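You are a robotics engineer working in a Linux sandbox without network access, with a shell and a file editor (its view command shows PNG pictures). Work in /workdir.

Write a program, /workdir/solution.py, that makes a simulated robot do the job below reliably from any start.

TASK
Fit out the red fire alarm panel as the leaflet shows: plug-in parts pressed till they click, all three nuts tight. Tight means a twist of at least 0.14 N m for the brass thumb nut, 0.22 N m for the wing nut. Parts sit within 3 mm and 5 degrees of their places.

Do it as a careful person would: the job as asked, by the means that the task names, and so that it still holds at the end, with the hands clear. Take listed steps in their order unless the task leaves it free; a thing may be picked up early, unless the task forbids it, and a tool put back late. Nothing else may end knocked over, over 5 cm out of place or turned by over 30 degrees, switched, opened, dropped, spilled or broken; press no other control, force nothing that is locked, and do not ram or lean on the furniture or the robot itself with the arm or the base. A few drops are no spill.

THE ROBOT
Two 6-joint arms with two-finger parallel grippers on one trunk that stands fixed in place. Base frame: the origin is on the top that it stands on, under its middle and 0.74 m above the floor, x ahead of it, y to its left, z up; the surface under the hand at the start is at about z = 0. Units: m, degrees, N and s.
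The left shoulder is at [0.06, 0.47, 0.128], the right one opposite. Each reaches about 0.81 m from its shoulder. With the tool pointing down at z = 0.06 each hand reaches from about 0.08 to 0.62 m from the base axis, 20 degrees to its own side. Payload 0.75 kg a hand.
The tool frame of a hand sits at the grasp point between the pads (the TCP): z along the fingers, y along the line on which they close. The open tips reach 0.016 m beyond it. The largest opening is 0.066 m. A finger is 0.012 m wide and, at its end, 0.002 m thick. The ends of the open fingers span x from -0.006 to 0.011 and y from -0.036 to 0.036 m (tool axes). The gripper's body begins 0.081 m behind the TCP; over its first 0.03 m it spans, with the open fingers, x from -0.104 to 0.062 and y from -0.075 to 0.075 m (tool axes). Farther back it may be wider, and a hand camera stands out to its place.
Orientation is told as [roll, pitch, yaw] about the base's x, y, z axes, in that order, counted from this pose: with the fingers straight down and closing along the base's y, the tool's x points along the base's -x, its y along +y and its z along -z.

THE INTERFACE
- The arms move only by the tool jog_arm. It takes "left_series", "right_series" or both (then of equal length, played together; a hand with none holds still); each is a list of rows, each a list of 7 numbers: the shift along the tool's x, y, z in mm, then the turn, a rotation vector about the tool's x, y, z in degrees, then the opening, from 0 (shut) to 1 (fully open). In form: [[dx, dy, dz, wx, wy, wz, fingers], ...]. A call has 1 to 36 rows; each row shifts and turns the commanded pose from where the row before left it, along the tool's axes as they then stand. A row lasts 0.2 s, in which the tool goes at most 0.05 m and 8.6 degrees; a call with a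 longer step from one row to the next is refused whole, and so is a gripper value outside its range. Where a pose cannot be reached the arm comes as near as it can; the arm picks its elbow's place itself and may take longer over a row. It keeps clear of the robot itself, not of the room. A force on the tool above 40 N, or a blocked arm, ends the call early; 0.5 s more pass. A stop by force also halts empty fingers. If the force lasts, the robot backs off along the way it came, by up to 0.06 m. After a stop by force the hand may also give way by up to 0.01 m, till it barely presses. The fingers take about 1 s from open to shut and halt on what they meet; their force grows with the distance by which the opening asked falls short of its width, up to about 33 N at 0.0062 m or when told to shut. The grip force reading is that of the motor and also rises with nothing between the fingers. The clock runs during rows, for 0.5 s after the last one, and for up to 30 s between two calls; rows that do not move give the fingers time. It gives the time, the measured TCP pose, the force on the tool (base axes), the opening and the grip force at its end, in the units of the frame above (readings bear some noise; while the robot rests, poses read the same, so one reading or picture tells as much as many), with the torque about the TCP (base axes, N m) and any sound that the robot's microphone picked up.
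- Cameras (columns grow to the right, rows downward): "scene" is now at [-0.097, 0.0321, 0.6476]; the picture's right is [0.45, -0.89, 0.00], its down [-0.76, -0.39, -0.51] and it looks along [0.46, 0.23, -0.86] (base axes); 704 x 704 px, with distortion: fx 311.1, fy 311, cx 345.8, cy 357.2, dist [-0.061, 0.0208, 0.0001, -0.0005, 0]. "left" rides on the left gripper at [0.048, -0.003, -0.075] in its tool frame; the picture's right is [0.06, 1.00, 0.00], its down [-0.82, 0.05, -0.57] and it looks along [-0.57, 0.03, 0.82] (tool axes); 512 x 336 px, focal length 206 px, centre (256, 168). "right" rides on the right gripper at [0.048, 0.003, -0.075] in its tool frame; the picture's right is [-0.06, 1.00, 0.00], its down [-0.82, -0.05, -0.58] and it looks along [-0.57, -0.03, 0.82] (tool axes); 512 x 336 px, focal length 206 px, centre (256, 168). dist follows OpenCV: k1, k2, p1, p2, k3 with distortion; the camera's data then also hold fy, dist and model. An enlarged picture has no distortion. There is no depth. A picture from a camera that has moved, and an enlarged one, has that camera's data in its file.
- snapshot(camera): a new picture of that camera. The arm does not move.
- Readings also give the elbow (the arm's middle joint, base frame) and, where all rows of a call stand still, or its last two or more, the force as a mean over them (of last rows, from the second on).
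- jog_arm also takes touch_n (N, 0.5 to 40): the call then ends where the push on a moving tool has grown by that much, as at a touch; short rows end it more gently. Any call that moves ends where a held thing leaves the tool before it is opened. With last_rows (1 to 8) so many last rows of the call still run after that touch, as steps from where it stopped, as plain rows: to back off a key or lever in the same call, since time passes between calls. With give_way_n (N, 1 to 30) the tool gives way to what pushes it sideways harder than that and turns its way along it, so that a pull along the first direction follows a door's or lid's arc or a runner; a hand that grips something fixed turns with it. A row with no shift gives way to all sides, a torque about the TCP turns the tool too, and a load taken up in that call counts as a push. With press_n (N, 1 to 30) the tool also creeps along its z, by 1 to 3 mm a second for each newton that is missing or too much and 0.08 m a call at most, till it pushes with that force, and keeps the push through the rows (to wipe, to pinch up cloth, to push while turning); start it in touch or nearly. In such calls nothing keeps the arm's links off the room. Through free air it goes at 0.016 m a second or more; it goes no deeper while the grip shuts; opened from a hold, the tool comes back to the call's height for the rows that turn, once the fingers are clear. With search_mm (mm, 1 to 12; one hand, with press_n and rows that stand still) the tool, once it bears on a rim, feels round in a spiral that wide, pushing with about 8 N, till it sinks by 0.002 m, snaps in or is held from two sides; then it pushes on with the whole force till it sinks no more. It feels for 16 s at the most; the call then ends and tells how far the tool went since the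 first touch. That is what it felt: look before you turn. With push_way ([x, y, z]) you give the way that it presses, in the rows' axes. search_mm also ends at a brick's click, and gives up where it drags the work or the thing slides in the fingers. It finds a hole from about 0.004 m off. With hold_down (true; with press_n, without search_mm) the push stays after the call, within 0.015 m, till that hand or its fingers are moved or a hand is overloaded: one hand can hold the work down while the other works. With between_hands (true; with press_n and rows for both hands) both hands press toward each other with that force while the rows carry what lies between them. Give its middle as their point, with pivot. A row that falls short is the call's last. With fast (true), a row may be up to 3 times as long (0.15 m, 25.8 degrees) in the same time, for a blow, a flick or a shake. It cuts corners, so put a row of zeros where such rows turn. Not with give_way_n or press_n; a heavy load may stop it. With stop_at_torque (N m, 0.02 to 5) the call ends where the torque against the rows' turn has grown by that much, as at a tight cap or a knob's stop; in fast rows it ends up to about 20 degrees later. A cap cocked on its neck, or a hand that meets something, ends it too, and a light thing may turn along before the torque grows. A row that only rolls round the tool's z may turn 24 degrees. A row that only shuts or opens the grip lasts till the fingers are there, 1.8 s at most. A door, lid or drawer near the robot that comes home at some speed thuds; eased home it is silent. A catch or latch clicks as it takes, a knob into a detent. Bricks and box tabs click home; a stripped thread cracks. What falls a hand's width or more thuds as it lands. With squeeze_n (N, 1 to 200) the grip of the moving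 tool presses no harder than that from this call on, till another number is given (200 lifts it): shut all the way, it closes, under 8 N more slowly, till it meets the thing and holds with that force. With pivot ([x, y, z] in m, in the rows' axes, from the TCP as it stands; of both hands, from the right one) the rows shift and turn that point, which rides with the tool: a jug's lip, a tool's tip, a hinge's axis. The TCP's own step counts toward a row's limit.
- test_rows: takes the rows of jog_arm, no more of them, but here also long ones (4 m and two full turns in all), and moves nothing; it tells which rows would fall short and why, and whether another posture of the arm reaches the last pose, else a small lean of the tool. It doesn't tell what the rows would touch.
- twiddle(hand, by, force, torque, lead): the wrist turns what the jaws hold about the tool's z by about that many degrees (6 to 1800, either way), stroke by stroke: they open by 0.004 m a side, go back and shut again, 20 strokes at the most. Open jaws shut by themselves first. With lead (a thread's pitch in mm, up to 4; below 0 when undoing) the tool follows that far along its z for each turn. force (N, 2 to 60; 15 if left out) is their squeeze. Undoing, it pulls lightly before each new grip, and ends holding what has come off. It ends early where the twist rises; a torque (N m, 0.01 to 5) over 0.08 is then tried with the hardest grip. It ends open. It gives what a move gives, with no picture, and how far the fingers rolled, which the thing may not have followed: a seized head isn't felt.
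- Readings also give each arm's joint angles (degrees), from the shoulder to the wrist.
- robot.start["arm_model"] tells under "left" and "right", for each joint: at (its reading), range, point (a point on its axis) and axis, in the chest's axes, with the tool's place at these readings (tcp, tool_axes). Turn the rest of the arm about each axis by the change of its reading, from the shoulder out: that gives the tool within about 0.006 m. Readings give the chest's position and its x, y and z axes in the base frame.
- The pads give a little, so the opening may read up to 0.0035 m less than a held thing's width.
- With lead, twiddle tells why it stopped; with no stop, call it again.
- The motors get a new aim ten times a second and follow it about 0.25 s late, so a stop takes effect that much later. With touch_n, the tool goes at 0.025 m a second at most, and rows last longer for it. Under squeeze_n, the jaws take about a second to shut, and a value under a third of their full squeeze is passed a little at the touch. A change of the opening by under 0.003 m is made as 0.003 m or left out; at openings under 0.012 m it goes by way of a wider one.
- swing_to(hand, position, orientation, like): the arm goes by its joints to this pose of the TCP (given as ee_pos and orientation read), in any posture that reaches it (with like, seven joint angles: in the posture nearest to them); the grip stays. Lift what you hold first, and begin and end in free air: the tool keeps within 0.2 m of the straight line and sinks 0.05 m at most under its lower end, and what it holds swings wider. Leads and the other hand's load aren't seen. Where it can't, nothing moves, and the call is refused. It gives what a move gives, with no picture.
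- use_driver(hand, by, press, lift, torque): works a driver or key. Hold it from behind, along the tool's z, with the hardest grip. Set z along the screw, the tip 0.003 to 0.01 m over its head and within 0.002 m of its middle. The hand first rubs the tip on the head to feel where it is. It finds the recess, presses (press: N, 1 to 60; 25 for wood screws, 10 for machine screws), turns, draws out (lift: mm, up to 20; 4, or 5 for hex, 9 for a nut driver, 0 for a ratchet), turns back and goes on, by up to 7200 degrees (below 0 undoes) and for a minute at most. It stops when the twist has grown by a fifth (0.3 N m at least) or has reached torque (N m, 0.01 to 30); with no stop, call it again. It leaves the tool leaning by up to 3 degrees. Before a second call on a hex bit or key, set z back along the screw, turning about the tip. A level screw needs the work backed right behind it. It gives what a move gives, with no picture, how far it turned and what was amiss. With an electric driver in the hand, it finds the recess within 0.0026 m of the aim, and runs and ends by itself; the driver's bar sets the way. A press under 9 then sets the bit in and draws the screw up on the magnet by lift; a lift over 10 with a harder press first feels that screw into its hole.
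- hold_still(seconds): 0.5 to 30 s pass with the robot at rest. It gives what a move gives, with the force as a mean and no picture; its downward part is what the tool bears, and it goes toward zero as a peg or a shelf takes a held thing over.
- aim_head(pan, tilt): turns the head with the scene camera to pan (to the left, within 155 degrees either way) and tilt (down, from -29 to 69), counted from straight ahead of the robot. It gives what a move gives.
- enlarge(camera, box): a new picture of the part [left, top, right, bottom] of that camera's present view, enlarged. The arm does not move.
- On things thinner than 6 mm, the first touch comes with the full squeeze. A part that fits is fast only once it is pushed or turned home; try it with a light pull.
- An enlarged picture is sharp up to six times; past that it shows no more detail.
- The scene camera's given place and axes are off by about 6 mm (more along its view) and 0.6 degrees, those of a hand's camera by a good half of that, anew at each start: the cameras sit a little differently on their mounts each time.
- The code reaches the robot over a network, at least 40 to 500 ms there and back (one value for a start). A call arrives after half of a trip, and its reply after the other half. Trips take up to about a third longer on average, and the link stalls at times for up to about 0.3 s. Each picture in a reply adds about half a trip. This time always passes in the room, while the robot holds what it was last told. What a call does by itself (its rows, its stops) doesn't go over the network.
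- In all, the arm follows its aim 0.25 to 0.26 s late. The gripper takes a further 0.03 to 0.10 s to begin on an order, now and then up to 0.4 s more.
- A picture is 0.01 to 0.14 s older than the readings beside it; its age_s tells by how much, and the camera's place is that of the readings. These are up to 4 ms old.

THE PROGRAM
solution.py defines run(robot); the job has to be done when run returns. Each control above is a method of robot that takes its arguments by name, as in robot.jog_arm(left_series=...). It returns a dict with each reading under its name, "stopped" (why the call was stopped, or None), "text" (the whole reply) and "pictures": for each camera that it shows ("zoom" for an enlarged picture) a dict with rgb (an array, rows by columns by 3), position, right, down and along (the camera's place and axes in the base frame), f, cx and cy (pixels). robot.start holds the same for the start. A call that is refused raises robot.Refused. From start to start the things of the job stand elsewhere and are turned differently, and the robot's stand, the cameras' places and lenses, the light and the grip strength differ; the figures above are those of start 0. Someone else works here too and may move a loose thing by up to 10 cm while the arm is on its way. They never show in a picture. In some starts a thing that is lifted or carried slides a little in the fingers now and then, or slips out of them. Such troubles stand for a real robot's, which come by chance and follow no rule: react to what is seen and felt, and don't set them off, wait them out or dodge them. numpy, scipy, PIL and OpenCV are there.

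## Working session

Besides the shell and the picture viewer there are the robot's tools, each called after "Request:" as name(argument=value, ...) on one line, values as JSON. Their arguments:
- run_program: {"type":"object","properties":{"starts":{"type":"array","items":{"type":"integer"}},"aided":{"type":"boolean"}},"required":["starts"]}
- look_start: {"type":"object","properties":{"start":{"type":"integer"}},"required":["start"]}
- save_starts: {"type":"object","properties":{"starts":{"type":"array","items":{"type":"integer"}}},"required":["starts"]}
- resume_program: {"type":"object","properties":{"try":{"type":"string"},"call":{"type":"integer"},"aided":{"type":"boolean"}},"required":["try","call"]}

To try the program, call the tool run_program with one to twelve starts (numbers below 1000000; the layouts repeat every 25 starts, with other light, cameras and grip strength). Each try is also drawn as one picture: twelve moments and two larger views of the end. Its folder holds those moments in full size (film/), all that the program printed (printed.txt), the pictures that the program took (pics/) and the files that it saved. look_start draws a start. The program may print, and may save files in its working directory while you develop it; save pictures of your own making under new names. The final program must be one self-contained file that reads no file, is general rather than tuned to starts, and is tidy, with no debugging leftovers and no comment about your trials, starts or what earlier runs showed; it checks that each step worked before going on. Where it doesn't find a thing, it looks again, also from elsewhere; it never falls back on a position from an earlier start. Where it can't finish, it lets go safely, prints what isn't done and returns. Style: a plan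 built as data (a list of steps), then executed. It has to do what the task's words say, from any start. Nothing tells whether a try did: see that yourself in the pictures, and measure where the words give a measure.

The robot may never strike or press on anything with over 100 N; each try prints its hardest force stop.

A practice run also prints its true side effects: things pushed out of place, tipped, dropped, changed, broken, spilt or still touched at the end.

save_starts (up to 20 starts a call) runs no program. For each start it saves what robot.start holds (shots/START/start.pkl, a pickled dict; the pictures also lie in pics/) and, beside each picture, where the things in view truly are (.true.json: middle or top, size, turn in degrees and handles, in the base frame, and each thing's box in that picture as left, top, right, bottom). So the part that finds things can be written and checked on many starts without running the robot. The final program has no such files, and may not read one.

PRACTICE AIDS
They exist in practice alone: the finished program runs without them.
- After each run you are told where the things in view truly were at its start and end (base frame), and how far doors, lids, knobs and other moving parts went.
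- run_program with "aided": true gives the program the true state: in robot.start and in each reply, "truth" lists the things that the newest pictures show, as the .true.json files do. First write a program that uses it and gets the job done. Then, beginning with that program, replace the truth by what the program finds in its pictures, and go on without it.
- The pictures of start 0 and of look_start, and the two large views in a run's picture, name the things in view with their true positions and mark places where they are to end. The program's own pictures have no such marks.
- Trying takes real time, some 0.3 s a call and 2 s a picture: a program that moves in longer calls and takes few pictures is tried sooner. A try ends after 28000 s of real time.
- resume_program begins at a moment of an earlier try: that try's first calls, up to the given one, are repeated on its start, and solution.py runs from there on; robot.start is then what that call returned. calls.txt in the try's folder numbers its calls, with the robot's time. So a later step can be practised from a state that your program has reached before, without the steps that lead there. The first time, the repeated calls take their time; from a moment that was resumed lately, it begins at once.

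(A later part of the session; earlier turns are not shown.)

```bash
cd /workdir && sed -n 300,580p src/k_job.py; cat src/l_plan.py
```

```text
        views = [self.sight(arm, thing)]
        change = difference(thing.T @ pose(thing.kind.middle), planned @ pose(thing.kind.middle))
        if norm(change[:3]) > 6 * MM or norm(change[3:] * (1, 1, thing.kind.turns < 3 or lean(planned) > 0.5)) > 7 * DEG:
            return
        tips = apply(goal(), [(x * MM, y * arm.jaws / 2, TIP) for x in (-1, 10) for y in (-1, 1)])[:, 2].min()
        above = min(apply(thing.T, thing.kind.corners)[:, 2].max() - tips + 3 * MM, HOVER - 5 * MM)
        arm.slide(goal(above + 3 * MM))
        self.sight(arm, thing, views)
        self.shunned.append((arm, goal()))
        self.close_on(arm, thing, goal(), above, route.width, 30 if route.askew else 5)
        miss = difference(inverse(arm.tool) @ thing.T, route.grasp) * (1, route.askew, 1, 0, 1, 0)
        thing.holder, thing.gripped, thing.grasp, thing.failures = arm, route.grasp, nudged(route.grasp, miss), 0
        thing.askew, thing.width = route.askew, round(arm.opening / MM) + 2 if route.askew else route.width
        arm.slide(shift(z=HOVER) @ arm.tool, stride=0.015, learn=False)
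        self.look_at_held(arm, thing)
        self.shunned.pop()

    def close_on(self, arm, thing, goal, above, width, leeway=5):
        """Lowers the open fingers round a thing and shuts them."""
        jaws = arm.jaws
        arm.lower(goal, above, 1.1 * MM, stride=7 * MM)
        if (np.abs(difference(goal, arm.tool)[:3] @ goal[:3, :3]) > np.array([3, 3.5, 2.5]) * MM).any():
            raise Trouble(f"the fingers did not get round the {thing.kind.name}")
        arm.grip(0)
        if not arm.holds(width, leeway):
            arm.grip(jaws)
            thing.examined = False
            raise Trouble(f"the fingers missed the {thing.kind.name}")

    def let_go(self, arm, thing, T):
        arm.relax()
        arm.grip(opening_for(thing.width) * MM)
        thing.T, thing.holder = T, None
        arm.slide(shift(z=HOVER) @ arm.tool, stride=0.015, learn=False)

    def set_down(self, thing, station):
        arm = thing.holder
        self.travel(arm, shift(z=0.03) @ station @ inverse(thing.grasp))
        self.look_at_held(arm, thing)
        goal = station @ inverse(thing.grasp)
        arm.slide(shift(z=8 * MM) @ goal)
        arm.lower(shift(z=-1.8 * MM) @ goal, 5 * MM, 2 * MM, stride=3.5 * MM)
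        if thing.askew or thing.failures:
            thing.examined, thing.votes = False, None
        self.let_go(arm, thing, shift(*(arm.tool @ thing.grasp)[:2, 3] - station[:2, 3]) @ station)

    def height(self, thing, step):
        """How far the held part still is over its seat."""
        return (thing.holder.tool @ thing.grasp)[2, 3] - self.seat(step)[2, 3]

    def enter(self, thing, step, turned):
        """Guides a held part into the mouth of its seat, and lowers it till it meets something."""
        arm, mouth = thing.holder, step.depth * MM

        def goal(height):
            return shift(z=height) @ self.seat(step) @ turned @ inverse(thing.grasp)

        def bottom():
            return (arm.tool @ thing.grasp)[:3, 3]

        def look(beyond):
            view = self.look_at_held(arm, thing, beyond)
            if beyond > 0.02 and (flip := self.tell_way_up(thing, view, arm.tool @ thing.grasp)) is not FLIPS[0]:
                thing.grasp, thing.gripped, thing.T = thing.grasp @ flip, thing.gripped @ flip, thing.T @ flip
                raise Trouble(f"the {thing.kind.name} is held the wrong way round")
            view.screens.append((thing.shape, arm.tool @ thing.grasp))
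            return view

        def is_in():
            return arm.clicked or self.height(thing, step) < step.entered * MM

        self.travel(arm, goal(mouth + 0.022))
        views = [look(0.03)]
        self.sight_panel(views, step)
        arm.slide(goal(mouth + 7 * MM))
        for _ in range(3):
            views[1:] = [look(0.015)]
            self.sight_panel(views, step)
            if arm.is_at(goal(self.height(thing, step)), 1.8 * MM, bottom()):
                break
            arm.settle(goal(mouth + 7 * MM), MM, bottom(), tries=2)
        arm.lower(goal(mouth - 2 * MM), 3.5 * MM, 0.45 * MM, bottom)
        arm.touch_down(self.height(thing, step) + 0.5 * MM)
        if not is_in():
            arm.feel_round()
            arm.touch_down(self.height(thing, step) + 0.5 * MM)
        if not arm.clicked:
            self.look_at_held(arm, thing)
        if not is_in():
            raise Trouble(f"the {thing.kind.name} did not enter its seat")

    def insert(self, thing, step, turned):
        arm = thing.holder
        arm.clicked, thing.failures = False, thing.failures + 1
        try:
            self.enter(thing, step, turned)
            if step.clicks:
                arm.press_home()
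        except Trouble:
            if not (step.clicks and arm.clicked):
                raise
        height = self.height(thing, step) if step.twist else 2 * MM * (step.clicks and not arm.clicked)
        thing.fitted, thing.failures = True, 0
        self.let_go(arm, thing, shift(z=height) @ self.seat(step) @ turned)
        if not step.twist and not step.clicks:
            self.sight_seated(arm, thing, step)
        thing.secured = arm.clicked if step.clicks else not step.twist

    def secure(self, thing, step):
        """Tightens a nut, presses a plug-in part home, or looks whether another part sits well."""
        if step.twist:
            self.tighten(thing, step)
        elif step.clicks:
            self.push_home(thing, step)
        else:
            arm = self.use(self.nearest_arm(thing.middle))
            self.travel(arm, viewpoint(arm, thing, self.others(thing), arm.joints), FULL_OPENING)
            self.sight_seated(arm, thing, step)
        thing.secured = True

    def push_home(self, thing, step):
        """Presses with the fingertips on a part that stands in its socket; one that will not click is taken out again."""
        thing.failures += 1
        if thing.failures > 2:
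            thing.fitted, thing.examined = False, False
            raise Trouble(f"the {thing.kind.name} is stuck in its socket")
        arm, tool = fingertip_on(self.arms, self.others(thing), thing)
        self.travel(self.use(arm), shift(z=0.02) @ thing.T @ tool, 0.04)
        self.sight_seated(arm, thing, step)
        arm.grip(0)
        arm.clicked = False
        arm.slide(shift(z=8 * MM) @ thing.T @ tool)
        arm.lower(thing.T @ tool, 4 * MM, 0.7 * MM, lambda: apply(arm.tool, (PAD_MIDDLE, 0, TIP)))
        with contextlib.suppress(Trouble):
            arm.touch_down(6 * MM)
            arm.press_home()
        arm.relax()
        arm.slide(shift(z=HOVER) @ arm.tool, stride=0.015, learn=False)
        if not arm.clicked:
            raise Trouble(f"the {thing.kind.name} did not click")
        thing.T = pose(self.seat(step)[:3, 3], thing.T)

    def tighten(self, nut, step):
        """Runs a nut down its stud by rolls of the wrist, till the twist is well over what is asked."""
        wrench = Wrench(self.arms, self.others(nut), nut)
        arm, jaws = self.use(wrench.arm), opening_for(wrench.sweep) * MM
        self.travel(arm, shift(z=0.025) @ wrench.start(), jaws)
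        for _ in range(MOST_STROKES):
            self.sight_seated(arm, nut, step)
            goal = wrench.start()
            arm.roll(joint_angles(arm.shoulder, goal)[5] - arm.joints[5])
            if arm.tool[2, 3] - goal[2, 3] < 0.01:
                arm.settle(goal, 0.9 * MM, tries=3)
            self.close_on(arm, nut, goal, 0.012, wrench.width)
            first, near_seat = arm.joints[5], nut.T[2, 3] - self.seat(step)[2, 3] < 1.8 * MM
            arm.press(8 if near_seat else 3)
            tight = self.wind(arm, wrench.last, 5 * DEG if near_seat else 15 * DEG, step.twist)
            turned = arm.joints[5] - first
            nut.T = nut.T @ turn(z=-turned) @ shift(z=-0.9 * MM * turned / 2 / math.pi)
            arm.relax()
            arm.grip(jaws)
            if tight and near_seat:
                return arm.slide(shift(z=HOVER) @ arm.tool, stride=0.015, learn=False)
        raise Trouble(f"the {nut.kind.name} does not get tight")

    def wind(self, arm, last, stride, twist):
        """Rolls on to the last joint's angle; tells whether the nut got tight on the way."""
        while last - arm.joints[5] > 4 * DEG:
            if not arm.roll(min(last - arm.joints[5], MOST_ROWS * stride), stride, stop_at_torque=0.12):
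                twists = []
                while len(twists) < 6 or (len(twists) < 30 and np.mean(twists[-3:]) > 0.15 and arm.joints[5] < last + 4 * DEG):
                    arm.roll(1.5 * DEG)
                    twists.append(arm.twist)
                    if any(sum(twists[-count:]) / count > twist + margin for count, margin in TIGHT_MARGINS):
                        return True
        return False

    def recover(self):
        """Lifts the hands clear after a mishap, and takes note of what they no longer hold."""
        for arm in self.arms:
            thing = self.held_by(arm)
            with contextlib.suppress(Trouble):
                if thing:
                    arm.grip(0)
                    if not arm.holds(thing.width):
                        self.note_fall(arm, thing)
                elif arm.jaws == 0:
                    arm.grip(min(arm.opening + SPARE_OPENING * MM, FULL_OPENING))
                if arm.tool[2, 3] < 0.15:
                    arm.relax()
                    arm.follow(arm.line(shift(z=0.03) @ arm.tool, stride=0.01), learn=False)

    def note_fall(self, arm, thing):
        """A thing that has left the fingers is first looked for beneath them."""
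        T = arm.tool @ thing.grasp
        middle = apply(T, thing.kind.middle)
        thing.holder, thing.T = None, thing.kind.resting(levelled(T), *middle[:2], ground_at(self.others(thing), middle))
        thing.examined, thing.votes, thing.misses = False, None, []
        arm.grip(opening_for(thing.width) * MM)

    # One step of the plan ----------------------------------------------------

    def route(self, step):
        """The best route for a part that will do for a step, or else for one that is in its way."""
        def plan(thing, seat=None, things=self.things, askew=False):
            return Route(self.arms, things, thing, seat, step.tilt_cost, self.shunned, askew)

        seat = self.seat(step)
        if held := next((t for t in self.things if t.holder), None):
            route = plan(held, seat) if held.kind is step.kind and held.failures < 3 else None
            return route if route and route.works else plan(held)
        parts = [t for t in self.of_kind(step.kind) if not t.fitted]
        if not placed(parts):
            self.seek(parts[0])
        route = min((plan(t, seat) for t in placed(parts)), key=lambda r: (r.cost - 3 * r.thing.examined, r.thing.examined))
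        if route.works or not route.thing.examined:
            return route
        for thing in placed(parts):
            if (route := plan(thing, seat, askew=True)).works:
                return route
            for other in sorted(placed(self.others(thing)), key=lambda t: norm(t.middle - thing.middle))[:5]:
                if other.kind.grips and not other.fitted and plan(thing, seat, self.others(other), True).works:
                    if (route := plan(other, askew=True)).works:
                        return route
        for thing in parts:
            thing.examined, self.stale = False, True
        raise Trouble(f"no way to handle the {step.kind.name}")

    def advance(self, step):
        """Does the next piece of a step; tells whether the step is then done."""
        for thing in self.of_kind(step.kind):
            if thing.fitted and not thing.secured:
                self.secure(thing, step)
                return True
        if self.stale:
            self.survey()
        route = self.route(step)
        thing = route.thing
        if not thing.examined:
            arm = route.arm if route.works else self.nearest_arm(thing.middle)
            self.examine(self.use(arm), thing, joint_angles(arm.shoulder, thing.T @ inverse(route.grasp)) if route.works else arm.joints)
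        elif not route.works:
            raise Trouble(f"no place for the {thing.kind.name}")
        elif not thing.holder:
            self.use(route.arm)
            self.pick(thing, route)
        elif route.station is not None:
            self.set_down(thing, route.next_pose())
        else:
            self.insert(thing, step, inverse(self.seat(step)) @ route.next_pose())
        return thing.secured

    def persist(self, work):
        """Calls on a piece of work till it tells that it is done, recovering from what goes wrong; tells whether it got done."""
        mishaps = 0
        for _ in range(MOST_MOVES):
            try:
                if work():
                    return True
            except (Trouble, self.robot.Refused) as trouble:
                print(f"Mishap: {trouble}.")
                self.recover()
                if (mishaps := mishaps + 1) == MOST_MISHAPS:
                    break
        return False

    def withdraw(self):
        """Sets down what the hands still hold, and takes them clear of the work."""
        for thing in self.things:
            if thing.holder:
                route = Route(self.arms, self.things, thing)
                self.set_down(thing, route.next_pose() if route.works else thing.T)
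        for arm in self.arms:
            self.park(arm)
        return True


# ---------------------------------------------------------------------------
# The plan, as the leaflet shows it. Places are millimetres in the frame of the case or the board.
# ---------------------------------------------------------------------------

class Step(collections.namedtuple("Step", "kind base place depth clicks twist tilt_cost", defaults=(False, 0, 5))):
    """depth: how far the part sinks into its seat. twist: what makes a nut tight. tilt_cost: how much a slanted grasp harms."""

    @property
    def entered(self):
        """The greatest height over its seat at which a part is surely in."""
        return self.depth - 1.4 if self.clicks or self.twist else 2.6


PLAN = [
    Step(BOARD, CASE, (-20, 43, 16), 11, tilt_cost=2),
    *(Step(THUMB_NUT, BOARD, (x + 20, y - 43, 2), 9, twist=0.14, tilt_cost=1) for x, y in STUDS),
    *(Step(plug, BOARD, (x, 36, 2), 8, clicks=True)
      for plug, x in ((ORANGE_PLUG, -57), (BLUE_PLUG, -19), (YELLOW_PLUG, 19), (WHITE_PLUG, 57))),
    *(Step(CARD, BOARD, (x, -8, 2), 10, clicks=True) for x in (-76, -42)),
    *(Step(RELAY, BOARD, (x, 2, 2), 6, clicks=True) for x in (42, 74)),
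    Step(BUZZER, BOARD, (60, -32, 2), 5.2, clicks=True),
    *(Step(FUSE, BOARD, (x, -36, 2), 7, clicks=True) for x in (-12, 24)),
    Step(DISPLAY, CASE, (113, -60, 36), 6, clicks=True),
    Step(SUPPLY, CASE, (118, 52, 6), 10),
    *(Step(BATTERY, CASE, (x, -62, 6), 10, tilt_cost=1) for x in (-87, 23)),
    Step(STRAP, CASE, (*TALL_STUD, 59), 16, tilt_cost=1),
    Step(WING_NUT, CASE, (*TALL_STUD, 71), 13, twist=0.22, tilt_cost=0),
]


def run(robot):
    job, left = Job(robot), list(PLAN)
    if job.persist(job.prepare):
        while left and job.persist(functools.partial(job.advance, left[0])):
            left.pop(0)
    job.persist(job.withdraw)
    print("Not done: " + ", ".join(step.kind.name for step in left) + "." if left else "The panel is fitted out.")
```

```bash
cd /workdir && cat src/f_arm.py; cat dev/trace.py
```

```text
# ---------------------------------------------------------------------------
# The arms: soft joints with friction, whose readings are corrected by a calibration.
# ---------------------------------------------------------------------------

FULL_OPENING = 0.066
FRICTION = np.array([0.13, 0.49, 0.36, 0.14, 0.2, 0.15]) * DEG    # a moving joint trails its aim by this,
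FRICTION_BY_SAG = np.array([0, 0.455, 0, 0, 0, 0])                # by this share of its sag
GIVE = np.array([0.4, 0.42, 0.27, 0.7, 0.8, 3.5]) * DEG           # and by this for each N m of load
LEAST_TURN = np.array([0.02, 0.04, 0.03, 0.05, 0.05, 0.12]) * DEG
COST_OF_TURNING_BACK = np.array([0.3, 8, 1.5, 0.5, 0.5, 0.1])
ROW_LIMITS = np.array([0.0495, 8.5 * DEG])
MOST_ROWS = 36
HARDEST_PUSH = 37.0


class Trouble(Exception):
    """A step that did not work out."""


def zoom_box(pixel, half_height, width, height):
    """The part of a picture round a pixel, of the picture's own shape."""
    half = np.array([width / height, 1]) * np.clip(half_height, height / 12, height / 2)
    middle = np.clip(pixel, half, np.array([width, height]) - half)
    return [float(v) for v in (*(middle - half), *(middle + half))]


class Arm:
    ERRORS = np.r_[[5 * MM] * 3, [0.4 * DEG] * 2, [1 * DEG] * 3, [3 * DEG] * 3, [3.5 * MM] * 3, [0.35 * DEG] * 3]

    def __init__(self, robot, side):
        start = robot.start
        self.robot, self.side = robot, side
        self.given_shoulder = pose(np.add(start["chest position"], start["arm_model"][side]["point"][1]))
        self.lens = start["pictures"][side]
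        self.bias, self.strain, self.pressure, self.clicked = np.zeros(6), 0.0, 0.0, False
        self.take(start)
        self.given_mount = inverse(self.read) @ camera_pose(self.lens)
        self.set_errors(np.zeros(len(self.ERRORS)))
        self.aim, self.aim_known, self.jaws = self.read, False, self.opening

    def set_errors(self, errors):
        """Shift and lean of the shoulder, zeros of the joints, shift and turn of the camera's mount."""
        self.errors = errors
        self.shoulder = nudged(self.given_shoulder, np.r_[errors[:5], 0])
        self.zeros = errors[5:11]
        self.mount = nudged(self.given_mount, errors[11:])

    def camera(self, reading):
        return tool_pose(self.shoulder, reading + self.zeros) @ self.mount

    def error_rates(self, reading, point):
        """The step that each error gives to a thing at this point which is fixed to the camera."""
        q = reading + self.zeros
        tool = tool_pose(self.shoulder, q)
        joints = joint_rates(self.shoulder, q)
        joints[:3] += np.cross(joints[3:].T, point - tool[:3, 3]).T
        mount = lever(point - (tool @ self.mount)[:3, 3]) @ np.kron(np.eye(2), tool[:3, :3])
        return np.c_[lever(point - self.shoulder[:3, 3])[:, :5], joints, mount]

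    @property
    def joints(self):
        return self.reading + self.zeros

    @property
    def twist(self):
        """The torque with which the wrist turns the tool about its own z."""
        return -float(self.torque @ self.read[:3, 2])

    @property
    def tool(self):
        return tool_pose(self.shoulder, self.joints)

    def take(self, reply):
        axes = Rotation.from_euler("xyz", reply[self.side + "_orientation"], degrees=True).as_matrix() @ TOOL_DOWN
        self.set_read(pose(reply[self.side + "_ee_pos"], axes))
        self.opening = reply[self.side + "_opening"]
        self.force = np.array(reply.get(self.side + "_mean force", reply[self.side + "_force"]))
        self.torque = np.array(reply[self.side + "_ft_torque"])
        self.reply, self.lens_to_read = self.listen(reply), None

    def listen(self, reply):
        """Notes a part's snapping home, and its popping out again."""
        for sound in re.findall("snap|click|pop", " ".join(str(value) for key, value in reply.items() if "hear" in key)):
            self.clicked = sound != "pop"
        return reply

    def set_read(self, T):
        self.read, self.reading = T, joint_angles(self.given_shoulder, T)

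    @staticmethod
    def sag(q):
        """How far above a joint its aim lies when friction plays no part."""
        upper_arm, forearm, hand = np.sin([q[1] + 0.2, q[1] + q[2], q[1] + q[2] + q[4]])
        return np.array([0, -0.51 - 1.08 * upper_arm - 0.19 * forearm - 0.14 * hand, -0.41 * forearm, 0, 0, 0]) * DEG

    def friction(self, q):
        return FRICTION + FRICTION_BY_SAG * np.abs(self.sag(q))

    def slack(self):
        return joint_angles(self.given_shoulder, self.aim) - self.reading - self.sag(self.reading) - self.bias - self.strain

    def lose_aim(self):
        """After a call that has moved the commanded pose by itself."""
        self.aim, self.aim_known, self.strain, self.pressure = self.read, False, 0.0, 0.0

    def swing(self, q):
        """Goes to joints that are near by, after which the commanded pose is known exactly."""
        aim = tool_pose(self.given_shoulder, q - self.zeros + self.sag(q))
        angles = Rotation.from_matrix(aim[:3, :3] @ TOOL_DOWN).as_euler("xyz", degrees=True)
        like = np.insert(q * ((-1, 1, 1, -1, 1, -1) if self.side == "left" else 1) / DEG, 2, 0)
        try:
            self.take(self.robot.swing_to(hand=self.side, position=aim[:3, 3].tolist(), orientation=angles.tolist(),
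                                          like=like.tolist()))
        except self.robot.Refused:
            return
        self.aim, self.aim_known, self.bias, self.strain, self.pressure = aim, True, np.zeros(6), 0.0, 0.0
        if self.reply["stopped"]:
            self.lose_aim()

    def send(self, rows, **options):
        self.take(self.robot.jog_arm(**{self.side + "_series": rows}, **options))
        if self.reply["stopped"] or any("out of reach" in key for key in self.reply):
            self.lose_aim()
            return False
        return True

    def row(self, step=(0,) * 6):
        return [*map(float, step), float(np.clip(self.jaws / FULL_OPENING, 0, 1))]

    def holds(self, width, leeway=5):
        return max(width - leeway, 1.5) < self.opening / MM < width + 3

    def grip(self, jaws, **options):
        self.jaws = jaws
        self.send([self.row()] * 2, **options)

    def follow(self, path, push=None, learn=True, rest=1, loose=False, **options):
        """Takes the joints through a list of angles, one to a row, making up for friction and sag.

        push lists a force for each row which the tool is to exert there; loose leaves no pull on the joints.
        Tells whether all rows ran."""
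        if not self.aim_known:
            self.swing(self.joints)
        start, slack = self.reading, self.slack()
        here, aim, rows, travel = start, self.aim, [], np.zeros(6)
        for i, q in enumerate(path):
            step = q - self.zeros - here
            step = step * (np.abs(step) > LEAST_TURN)
            here, travel = here + step, np.where(step * travel < 0, 0, travel) + step
            slack = np.where(step != 0, np.sign(step) * self.friction(here), slack) * (not loose)
            strain = 0 if push is None else GIVE * (joint_rates(self.shoulder, q)[:3].T @ push[i])
            change = difference(tool_pose(self.given_shoulder, here + self.sag(here) + self.bias + slack + strain), aim)
            count = max(1, math.ceil(max(np.linalg.norm(change.reshape(2, 3), axis=1) / ROW_LIMITS)))
            for _ in range(count):
                local = (change.reshape(2, 3) @ aim[:3, :3]) / count
                rows.append(self.row([*local[0] / MM, *local[1] / DEG]))
                aim = aim @ pose(local[0], rotation(local[1]))
        rows += [self.row()] * rest
        if not all(self.send(rows[i:i + MOST_ROWS], **options) for i in range(0, len(rows), MOST_ROWS)):
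            return False
        self.aim, self.strain, self.pressure = aim, strain, 0.0 if push is None else -push[-1][2]
        if learn and push is None:
            slid = (np.abs(travel) > 0.7 * DEG) | ((self.reading - start) * np.sign(travel) > 0.1 * DEG)
            found, friction = self.slack(), self.friction(here)
            excess = np.where(slid, found - slack, found - np.clip(found, -friction, friction))
            self.bias = np.clip(self.bias + (0.6 if norm(change[:3]) < 6 * MM else 0.3) * excess, -DEG, DEG)
        return True

    def relax(self):
        """Takes the strain off the joints, so that the tool stays where it is when it lets go."""
        self.follow([self.joints], learn=False, loose=True)

    def roll(self, angle, stride=23 * DEG, **options):
        """Turns the last joint alone; tells whether it went all the way."""
        count = min(math.ceil(abs(angle) / stride), MOST_ROWS)
        done = self.send([self.row((0, 0, 0, 0, 0, angle / count / DEG))] * count, **options)
        self.aim = self.aim @ turn(z=angle * done)
        return done

    def steer(self, goal, point=None):
        """The joints for a small move; those with much friction turn back only where the others can't do it."""
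        tool, slack = self.tool, self.slack()
        frame = lever(np.zeros(3) if point is None else point - tool[:3, 3])
        frame = frame / np.array([0.2 * MM, 0.2 * MM, 0.7 * MM, 0.35 * DEG, 0.35 * DEG, 0.25 * DEG])[:, None]
        rates, miss = frame @ joint_rates(self.shoulder, self.joints), frame @ difference(goal, tool)
        choices = []
        for free in itertools.product((1,), (0, 1), (0, 1), (0, 1), (0, 1), (1,)):
            step = np.linalg.lstsq(rates * free, miss, rcond=1e-6)[0] * free
            choices.append((norm(rates @ step - miss) ** 2 + COST_OF_TURNING_BACK @ (step * slack < 0), step))
        return self.joints + min(choices, key=lambda c: c[0])[1]

    def is_at(self, goal, within, point=None):
        """Whether the tool, or a point that rides with it, is so near sideways; in height and turn it may be farther."""
        miss = lever(np.zeros(3) if point is None else point - self.tool[:3, 3]) @ difference(goal, self.tool)
        return norm(miss[:2]) < within and abs(miss[2]) < 2 * within and norm(miss[3:]) < within * 1.6 * DEG / MM

    def go(self, path, **options):
        if not self.follow(path, **options):
            raise Trouble(f"the {self.side} arm was stopped: {self.reply['stopped']}")

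    def settle(self, goal, within, point=None, tries=5, learn=True):
        for _ in range(tries):
            if self.is_at(goal, within, point):
                return True
            self.go([self.steer(goal, point)], rest=0, learn=learn)
        return self.is_at(goal, within, point)

    def lower(self, goal, hold, within, point=lambda: None, stride=2.5 * MM):
        """Sinks to a pose by steps that correct the miss sideways; waits at the height hold till that is small."""
        waits = stalls = 0
        while (left := self.tool[2, 3] - goal[2, 3]) > 0.7 * MM and stalls < 3:
            lined_up = waits > 5 or left < hold - 1.5 * MM or self.is_at(shift(z=left) @ goal, within, point())
            height = max(left - stride, 0 if lined_up else min(hold, left))
            self.go([self.steer(shift(z=height) @ goal, point())], rest=0, learn=height > hold - 0.5 * MM)
            waits += height > left - 0.7 * MM
            stalls += height <= left - 0.7 * MM < self.tool[2, 3] - goal[2, 3] - 0.4 * MM

    def line(self, goal, start=None, stride=0.025):
        """The joints along a straight move of the tool that slows at its end."""
        start = self.tool if start is None else start
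        step = difference(goal, start)
        length, left = max(norm(step[:3]), norm(step[3:]) * 0.2, 1e-6), [0.0]
        while left[-1] + min(stride, 2.5 * MM + 1.5 * left[-1]) < length:
            left.append(left[-1] + min(stride, 2.5 * MM + 1.5 * left[-1]))
        path = joint_angles(self.shoulder, np.array([nudged(start, step * (1 - d / length)) for d in left[::-1]]))
        if np.isnan(path).any():
            raise Trouble(f"out of the {self.side} arm's reach")
        return list(path)

    def slide(self, goal, stride=0.025, learn=True):
        self.go(self.line(goal, stride=stride), learn=learn)

    def press(self, force, depth=0.0):
        """Bears down with a force, and with that of an aim so much lower; gives how far the tool sank."""
        start = self.tool
        forces = np.linspace(self.pressure, force, 2 + int(abs(force - self.pressure) / 6))[1:]
        self.go([joint_angles(self.shoulder, shift(z=-depth) @ start)] * len(forces), push=-np.outer(forces, UP), rest=2)
        return start[2, 3] - self.tool[2, 3]

    def touch_down(self, most):
        """Sinks till the tool meets something, by so much at the most."""
        while most > 0 and not self.clicked:
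            sunk = self.press(2, 2.5 * MM)
            most = most - sunk if sunk > 0.6 * MM else 0

    def press_home(self):
        """Bears down ever harder till there is a click, the arm is near its limit or the tool slips on."""
        floor = self.tool[2, 3] - 5 * MM
        while not self.clicked and max(norm(self.force) + 1, self.pressure) < HARDEST_PUSH and self.tool[2, 3] > floor:
            self.press(self.pressure + np.clip(0.7 * (HARDEST_PUSH - norm(self.force)), 1, 5), MM)

    def feel_round(self):
        """Feels in a spiral for the hole that the held thing has missed."""
        self.send([self.row()] * 2, press_n=8, search_mm=3, push_way=(-self.read[2, :3]).tolist())
        self.swing(self.joints)

    def sweep(self, goal, start=None):
        """The joints along a move in which they all turn evenly."""
        start = self.joints if start is None else start
        probes = [tool_pose(self.shoulder, start + t * (goal - start)) for t in np.linspace(0, 1, 7)]
        steps = np.array([difference(a, b) for a, b in zip(probes[1:], probes)]).reshape(-1, 2, 3)
        count = max(1, math.ceil(6 * (np.linalg.norm(steps, axis=2) / ROW_LIMITS).max() / 0.93))
        return [start + (goal - start) * (i + 1) / count for i in range(count)]

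    def look(self, point=None, radius=None, screens=()):
        """A picture from the hand's camera: the whole view, or so far round a point."""
        if point is None:
            picture = self.listen(self.robot.snapshot(camera=self.side))["pictures"][self.side]
        else:
            wide = View(self.lens, self.camera(self.reading))
            box = zoom_box(wide.pixels(point), wide.f * radius / wide.depth(point), wide.width, wide.height)
            picture = self.listen(self.robot.enlarge(camera=self.side, box=box))["pictures"]["zoom"]
        lens = camera_pose(picture)
        if self.lens_to_read is None:
            self.lens_to_read = inverse(lens) @ self.read
        self.set_read(lens @ self.lens_to_read)
        fingers = finger_screen(round(self.opening / MM))
        view = View(picture, self.camera(self.reading), [(fingers, self.tool), *screens])
        view.reading = self.reading
        return view



import pickle,time,traceback,resource
np.set_printoptions(precision=1,suppress=True,linewidth=220)
U=np.r_[[1000]*3,[1/DEG]*3];LOG=[];TR=open('trace.txt','w');CALLS=[0];JOB=[None]
def tr(*a): print(*a,file=TR,flush=True)
def save(): pickle.dump(LOG,open('log.pkl','wb'));pickle.dump(JL,open('joints.pkl','wb'))
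def state(): return [(t.kind.name,t.T,t.holder.side if t.holder else None,t.grasp,t.fitted) for t in JOB[0].things] if JOB[0] else []
def wrap(owner,name,after=None,before=None):
    f=getattr(owner,name)
    def g(*a,**k):
        b=before(*a,**k) if before else None
        r=f(*a,**k)
        if after: after(r,b,*a,**k)
        return r
    setattr(owner,name,g)
def keep(view,b,arm,*a,**k):
    side=getattr(arm,'side','scene');view.no=len(LOG)
    LOG.append(dict(rgb=cv2.imencode('.jpg',view.rgb,[1,95])[1],f=view.f,cx=view.centre[0]+.5,cy=view.centre[1]+.5,T=view.T,reading=view.reading,side=side,
        tool=arm.tool if side!='scene' else None,opening=getattr(arm,'opening',None),before=state()))
wrap(Arm,'look',keep);wrap(Head,'look',keep)
def note(tag):
    LOG[-1]['tag']=tag;LOG[-1]['after']=state();return f'#{len(LOG)-1}'
def t_follow(r,b,A,path,push=None,**k):
    e=difference(A.tool,tool_pose(A.shoulder,path[-1]))*U
    tr(f"   {A.reply['clock']:.0f}s {A.side[0]} n={len(path)} d={difference(A.tool,b)[:3]*1000} err={e} F={A.force}",f'push={-push[-1][2]:.0f}' if push is not None else '',A.reply['stopped'] or '',[v for k,v in A.reply.items() if 'sound' in k or 'hear' in k] or '') if not k.get('quiet') and not (push is not None and len(path)==2 and abs(path[1][5]-path[0][5])>DEG) else 0
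wrap(Arm,'follow',t_follow,lambda A,*a,**k:A.tool)
wrap(Arm,'grip',lambda r,b,A,j,**k:tr(f'   grip {j*1000:.0f} -> {A.opening*1000:.1f} {A.reply[A.side+"_gripper_force"]} moved {difference(A.tool,b)*U}',A.reply['stopped'] or ''),lambda A,*a,**k:A.tool)
FITS=[];_refine=refine
def refine(*a,**k): FITS.append(_refine(*a,**k));return FITS[-1]
def mid(t,T): return T@pose(t.kind.middle)
wrap(Job,'sight',lambda r,b,J,A,t,*a,**k:tr('  sight',note('sight '+t.kind.name),[round(f.score,2) for f in FITS],difference(mid(t,t.T),mid(t,b))*U,'at',t.middle*1000,'low',round(apply(t.T,t.kind.corners)[:,2].min()*1000,1)),lambda J,A,t,*a,**k:(FITS.clear(),t.T)[1])
wrap(Job,'sight_held',lambda r,b,J,A,t,v:tr('  held',note('held '+t.kind.name),[round(f.score,2) for f in FITS],difference(t.grasp,b)*U,f'o={A.opening*1000:.1f}'),lambda J,A,t,v:(FITS.clear(),t.grasp)[1])
wrap(Job,'sight_panel',lambda r,b,J,v,s:(tr('  panel',note('panel'),[(round(f.score,2),f.count) for f in FITS],difference(J.seat(s),b)*U),FITS.clear()),lambda J,v,s:(FITS.clear(),J.seat(s))[1])
wrap(Job,'examine',lambda r,b,J,A,t,n:note('examined'))
wrap(Job,'tell_way_up',lambda r,b,J,t,*a:t.kind.marked and tr('   marks',None if b is None else (b*100).round(),(t.votes*100).round(),'' if r is FLIPS[0] else 'FLIP'),lambda J,t,*a:t.votes)
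def t_route(r,b,J,step): tr(f' route {r.thing.kind.name} {r.arm.side[0]} {"station" if r.station is not None else "seat"} {"askew"*int(r.askew)} cost {r.cost:.1f} w={r.width} cpu {time.process_time():.0f}')
wrap(Job,'route',t_route)
for n in('pick','set_down','insert','examine','park','survey','tighten','recover','push_home','seek','note_fall','find_panel'):
    if hasattr(Job,n): wrap(Job,n,None,lambda J,*a,n=n,**k:tr(' *',n) if n!='park' else None)
wrap(Job,'survey',lambda r,b,J,*a,**k:tr(' survey',note('survey'),'missing',[t.kind.name for t in J.things if t.T is None][:6]))
wrap(Job,'__init__',lambda r,b,J,robot:JOB.__setitem__(0,J))
wrap(Calibration,'sight_case',lambda r,b,C,e,*a:tr('  cal',getattr(e,'side','head'),round(r.score,2),r.count))
wrap(Calibration,'sight_fingers',lambda r,b,C,A,*a:tr('  fingers',round(r.score,2),A.errors/np.r_[[MM]*3,[DEG]*8,[MM]*3,[DEG]*3]))
JL=[]
def t_send(r,b,A,rows,**k):
    if not r: tr('   !!',A.reply['stopped'],[(x,v) for x,v in A.reply.items() if 'reach' in x],A.tool[:3,3]*1000,A.joints/DEG)
wrap(Arm,'send',t_send)
wrap(Arm,'follow',lambda r,b,A,path,push=None,**k:JL.append((A.side,A.reply['clock'],b[0],b[1],A.reading,joint_angles(A.given_shoulder,A.aim),path[-1]-A.zeros,A.bias.copy(),A.aim_known and r,push is not None,k,A.reply[A.side+'_joint angles'],getattr(JOB[0].held_by(A),'kind',CASE).name,A.force)),lambda A,*a,**k:(A.reading,joint_angles(A.given_shoulder,A.aim)))
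wrap(Arm,'roll',lambda r,b,A,a,*x,**k:tr(f'   roll {a/DEG:.1f} q6={A.joints[5]/DEG:.1f} tw={A.twist:.2f} lag={(joint_angles(A.given_shoulder,A.aim)[5]-A.reading[5])/DEG:.1f} o={A.opening*1000:.1f} d={difference(A.tool,b)[:3]*1000}',[(k,v) for k,v in A.reply.items() if 'hear' in k] or ''),lambda A,*a,**k:A.tool)
wrap(Job,'sight_seated',lambda r,b,J,A,t,s:tr('  seated',note('seated'),[round(f.score,2) for f in FITS],(t.T-J.seat(s))[:3,3]*1000,round(difference(t.T,b)[5]/DEG,1),'lean',[round(lean(f.T)/DEG,1) for f in FITS]),lambda J,A,t,s:(FITS.clear(),t.T)[1])
wrap(Arm,'feel_round',lambda r,b,A:tr('   felt',difference(A.tool,b)*U,FELT[0],A.clicked),lambda A:A.tool)
FELT=[0];HEARD=set()
def t_listen(r,b,A,reply):
    h=[(k,v) for k,v in reply.items() if 'hear' in k]
    if h: tr('   HEARD',h,reply.get('clock'))
wrap(Arm,'listen',t_listen)
wrap(Arm,'send',lambda r,b,A,rows,**k:'search_mm' in k and FELT.__setitem__(0,(A.reply['stopped'],A.force,[(x,v) for x,v in A.reply.items() if not x.startswith(('left','right','chest','head','text','pict','stopped'))])))
wrap(Arm,'swing',lambda r,b,A,q:tr(f"   {A.reply['clock']:.0f}s swing moved {difference(A.tool,b[0])[:3]*1000} bias was {b[1]/DEG}",'' if A.aim_known else 'AIM UNKNOWN'),lambda A,q:(A.tool,A.bias))
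def t_trouble(self,*a): Exception.__init__(self,*a);tr('TROUBLE',*a,f'#{len(LOG)-1}',[round(f.score,2) for f in FITS[-4:]])
Trouble.__init__=t_trouble
wrap(Job,'enter',lambda r,b,J,t,s,u:tr('  entered h',round(J.height(t,s)*1000,1),'tilt',round(float(tilts(t.holder.tool))/DEG)))
wrap(Job,'let_go',None,lambda J,A,t,T:tr('  let go',difference(A.tool@t.grasp,T)*U))
def finish(): save();print(f'cpu {time.process_time():.0f} s, {resource.getrusage(0).ru_maxrss//1024} MB')
```

```bash
cd /workdir && cat dev/show.py dev/tags.py; awk '/STEP 19/{f=1} f' runs/017_start0/trace.txt | cut -c1-200 | head -70
```

```text
"""show.py RUN idx [idx..] [RUN idx..]; idx suffix: b=before state, n=no overlay; -> tmp/a.jpg"""
exec(open('/workdir/dev/lib.py').read())
KINDS={k.name:k for k in list(globals().values()) if isinstance(k,Kind)}
def bodies(p,key):
    out=[]
    for n,T,h,g,f in p.get(key,p['before']):
        if h==p['side'] and h: out.append((KINDS[n].shape,p['tool']@g))
        elif T is not None and not h and n not in('leaflet',): out.append((KINDS[n].shape,T))
    return out
def picture(p,mode=''):
    v=view_of(p);B=[] if 'n' in mode else [b for b in bodies(p,'before' if 'b' in mode else 'after') if v.inside(v.pixels(apply(b[1],b[0].points))).any()]
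    im=draw(v,B,1);return cv2.resize(im,(512,336)) if im.shape[0]!=336 and 's' not in mode else im
if __name__=='__main__':
    ims=[]
    for a in sys.argv[1:]:
        if 'start' in a: L=load(a);continue
        i=int(a.rstrip('bns'));im=picture(L[i],a);cv2.putText(im,a+' '+L[i].get('tag',''),(4,14),0,.5,(255,255,0));ims.append(im)
    n=2 if len(ims)<5 else 3;ims+=[0*ims[0]]*(-len(ims)%n)
    cv2.imwrite('/workdir/tmp/a.jpg',np.vstack([np.hstack(ims[i:i+n]) for i in range(0,len(ims),n)])[...,::-1],[1,90])
exec(open('/workdir/dev/lib.py').read())
L=load(sys.argv[1]);print(' '.join(f"{i}:{p.get('tag','')[:14].replace(' ','_')}" for i,p in enumerate(L) if i>38 and any(w in p.get('tag','') for w in sys.argv[2:] or [''])))
STEP 19 wing nut 0.0324s
 route wing nut l seat  cost inf w=35.5 cpu 31
 * examine
   329s l n=16 d=[ 277.7 -276.   -58.3] err=[-0.9  1.3 -0.3  0.   0.   0.3] F=[-12.4  14.4   2.1]   
   331s swing moved [ 0.5 -1.1  1.7] bias was [ 0.  -0.  -0.1 -0.1 -0.1  0.3] 
  sight #68 [0.64, 0.28, 0.65, 0.56] [ 0.4  0.1  0.7 -1.4  4.1 -0.9] at [602.5   0.7   8.4] low 0.8
 route wing nut r station askew cost 14.1 w=30.0 cpu 32
   339s l n=22 d=[-311.1  480.4  238.1] err=[ 0.7  0.2  0.1  0.1 -0.1  0. ] F=[8.3 0.1 6.1]   
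   340s swing moved [-0.2  0.1 -0.2] bias was [ 0.1 -0.   0.  -0.1  0.1  0. ] 
 * pick
   346s r n=23 d=[ 354.2  501.2 -235.6] err=[-0.3  0.3  0.  -0.1 -0.1  0.1] F=[-17.6 -17.1   1.4]   
   347s swing moved [ 0.   0.2 -0.1] bias was [-0.   0.  -0.   0.   0.   0.1] 
  sight #69 [0.38, 0.73, 0.23, 0.35] [ 1.4  2.6  2.9  0.2  0.3 -0.8] at [603.9   3.3  11.4] low 3.8
   350s r n=3 d=[  1.6   2.  -17.1] err=[-0.2 -0.2  0.7  0.  -0.2  0. ] F=[-17.8 -18.7   2.9]   
  sight #70 [0.67, 0.33] [-1.5 -0.6  1.  -0.   0.6  0.3] at [602.5   2.7  12.3] low 4.8
   352s r n=1 d=[-1.9  0.7 -2.2] err=[-0.7  1.   0.4  0.   0.2 -0.2] F=[-17.  -16.6   2. ]   
   353s r n=1 d=[ 0.5 -0.5 -0.5] err=[-0.3  0.5 -0.1  0.1 -0.  -0.1] F=[-8.4 -7.3  2.9]   
   354s r n=1 d=[ 0.5 -0.  -5.3] err=[ 0.3  0.5  1.6  0.2 -0.1  0.4] F=[-12.2 -12.4   3.3]   
   355s r n=1 d=[-0.1 -0.4 -6.4] err=[0.3 0.1 0.6 0.1 0.4 0. ] F=[3.7 4.2 5.1]   
   356s r n=1 d=[-0.3 -0.  -4.1] err=[-0.1  0.1  0.2  0.1  0.4  0.2] F=[5.1 4.4 4.6]   
   grip 0 -> 11.2 32.8 moved [-0.1 -0.8 -2.6 -0.1 -0.3  0. ] 
   361s r n=5 d=[-0.7 -0.9 35.7] err=[-0.7 -0.9 -4.3 -0.2  0.3  0.3] F=[-0.3  0.6 -8.1]   
 route wing nut r station askew cost 7.6 w=13.0 cpu 33
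 * set_down
   368s r n=21 d=[-470.4   50.7  -10.8] err=[ 2.   0.6 -0.3  0.4 -0.6  0.3] F=[2.3 2.2 4.8]   
   369s swing moved [-0.5 -0.3 -0.5] bias was [-0.  -0.   0.1  0.2 -0.1  0. ] 
   372s r n=3 d=[ -1.4  -0.5 -20.7] err=[ 0.1 -0.2  0.5  0.  -0.4  0.1] F=[2.2 2.2 5. ]   
   373s r n=1 d=[ 0.1 -0.2 -4.6] err=[ 0.1 -0.4 -1.1 -0.2  0.1 -0.1] F=[-1.7 -0.3  5. ]   
   374s r n=1 d=[ 0.2 -0.1 -3.1] err=[ 0.3 -0.6  0.4 -0.1 -0.1  0. ] F=[ 0.8 -0.2  5.7]   
   375s r n=1 d=[-0.1  0.3 -0.1] err=[ 0.2 -0.3  2.5  0.1 -0.1  0.1] F=[ 0.4 -2.9  6.8]   
   376s r n=1 d=[-0.1  0.5  0.1] err=[ 0.1  0.2  2.6  0.2 -0.1  0.2] F=[ 1.6 -0.9  7.1]   
   378s r n=1 d=[-0.   0.3 -0. ] err=[ 0.   0.5  2.6  0.3 -0.1  0.1] F=[ 0.6 -1.3  7.1]   
  let go [ 0.   0.   0.8  0.3 -0.1  0.1]
   379s r n=1 d=[-0.1  0.1  0.1] err=[-0.1  0.1  0.1 -0.   0.1 -0.1] F=[-0.5  1.6 -1.9]   
   grip 20 -> 19.8 0.0 moved [ 0.  -0.1  0.2  0.  -0.  -0. ] 
   383s r n=5 d=[ 0.5 -0.1 39.1] err=[ 0.5 -0.1 -0.9  0.2 -0.1 -0.1] F=[ 0.4  3.5 -8.9]   
 route wing nut l seat  cost 3.1 w=35.5 cpu 33
   389s r n=24 d=[ 119.3 -552.8  239.9] err=[ 1.  -0.5  0.2  0.1  0.2  0.1] F=[10.  -0.7  6.7]   
   390s swing moved [-0.2 -0.  -0. ] bias was [ 0.1 -0.2  0.1  0.1  0.   0.1] 
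 * examine
   396s l n=23 d=[ -90.9 -426.3 -226.9] err=[-0.8  2.2 -2.3  0.6  0.1  0. ] F=[-1.1  4.8  3.1]   
   398s swing moved [ 0.5 -0.4  0.2] bias was [ 0.  -0.1 -0.2 -0.1 -0.1  0.1] 
  sight #74 [0.2, 0.23, 0.34, 0.67, 0.41, 0.67, 0.66, 0.39, 0.39] [  0.8   6.6  -2.4  -8.   28.7 -29.7] at [120.8  67.1   5.1] low -0.9
 route wing nut l station  cost 7.4 w=8.0 cpu 35
 * pick
   404s l n=10 d=[-25.8 -10.  -14.3] err=[ 1.3  0.7 -0.4 -0.  -0.4 -0.2] F=[-5.1 12.2 -0. ]   
   405s swing moved [-0.2  0.   0.3] bias was [-0.   0.  -0.  -0.2  0.1 -0.1] 
  sight #75 [0.6, 0.6, 0.61] [-0.8 -0.3  0.3 -1.1  0.3  0.7] at [120.1  66.8   5.4] low -0.9
   408s l n=3 d=[ -1.   -0.8 -18.7] err=[ 0.8 -0.1  0.3  0.1 -0.2 -0.1] F=[ 1.2 -2.1  5. ]   
  sight #76 [0.5, 0.51, 0.53] [ 0.3 -0.1  0.   0.3 -2.8  1. ] at [120.4  66.7   5.5] low -0.8
   410s l n=1 d=[-0.6 -0.3 -2.6] err=[ 0.5 -0.2  0.4 -0.1  0.1 -0.2] F=[  7.1 -12.2  -3.4]   
   411s l n=1 d=[-0.   0.5 -7. ] err=[ 0.5  0.2 -0.  -0.2 -0.3  0.3] F=[ 1.4 -2.   4.8]   
   412s l n=1 d=[-0.  0. -1.] err=[ 0.5  0.3  6.  -0.3 -0.1  0.3] F=[ 2.1  2.9 14.6]   
   413s l n=1 d=[-0.1 -0.5 -0.1] err=[ 0.4 -0.2  6.9 -0.4  0.   0.3] F=[ 2.8  4.7 18.1]   
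   414s l n=1 d=[-0.1 -0.4  0.2] err=[ 0.2 -0.6  7.2 -0.5  0.   0.4] F=[ 0.5  7.9 16.5]   
   416s l n=1 d=[-0.2 -0.2 -0. ] err=[ 0.  -0.8  7.  -0.6  0.1  0.3] F=[ 1.   4.6 15.3]   
TROUBLE the fingers did not get round the wing nut #76 [0.5, 0.51, 0.53]
 * recover
   417s l n=1 d=[-0.1 -0.1  0.3] err=[-0.1 -0.1  0.3 -0.1  0.1  0.1] F=[-0.7  3.  -1. ]   
   420s l n=5 d=[ 0.6  0.3 29.1] err=[ 0.6  0.3 -0.9  0.3 -0.1 -0. ] F=[-0.5 -0.2 -7.7]   
 route wing nut l station  cost 7.4 w=35.5 cpu 36
 * pick
   424s l n=13 d=[ 7.7  5.  -2.8] err=[ 0.2  0.1  0.1 -0.2  0.2 -0.3] F=[  5.4 -14.2  -2. ]   
   425s swing moved [ 0.3 -0.  -0.2] bias was [-0.1  0.   0.1 -0.1 -0.1 -0.3] 
  sight #77 [0.57, 0.57, 0.57] [-1.6 -2.4  2.1  1.1  1.9 -1.6] at [118.8  64.3   7.5] low 1.4
   428s l n=3 d=[ -2.4  -2.8 -16.2] err=[-0.6  0.2 -0.1 -0.   0.1 -0.1] F=[-5.4 12.8 -0.3]   
  sight #78 [0.45, 0.45, 0.45] [-0.2  0.  -0.3  0.3  1.1 -0.1] at [118.6  64.3   7.2] low 1.2
   430s l n=1 d=[ 1.   0.1 -6.2] err=[ 0.4  0.4  0.7  0.2 -0.3  0. ] F=[-4.8 12.4  0.4]   
   431s l n=1 d=[-0.1 -0.3 -6.2] err=[ 0.3  0.1  0.8 -0.1 -0.3 -0.2] F=[ 0.7 -1.9  5.2]   
   432s l n=1 d=[ 0.5 -0.6 -6. ] err=[ 0.8 -0.5  1.  -0.2 -0.3 -0.1] F=[ 0.6 -2.7  5.4]   
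```

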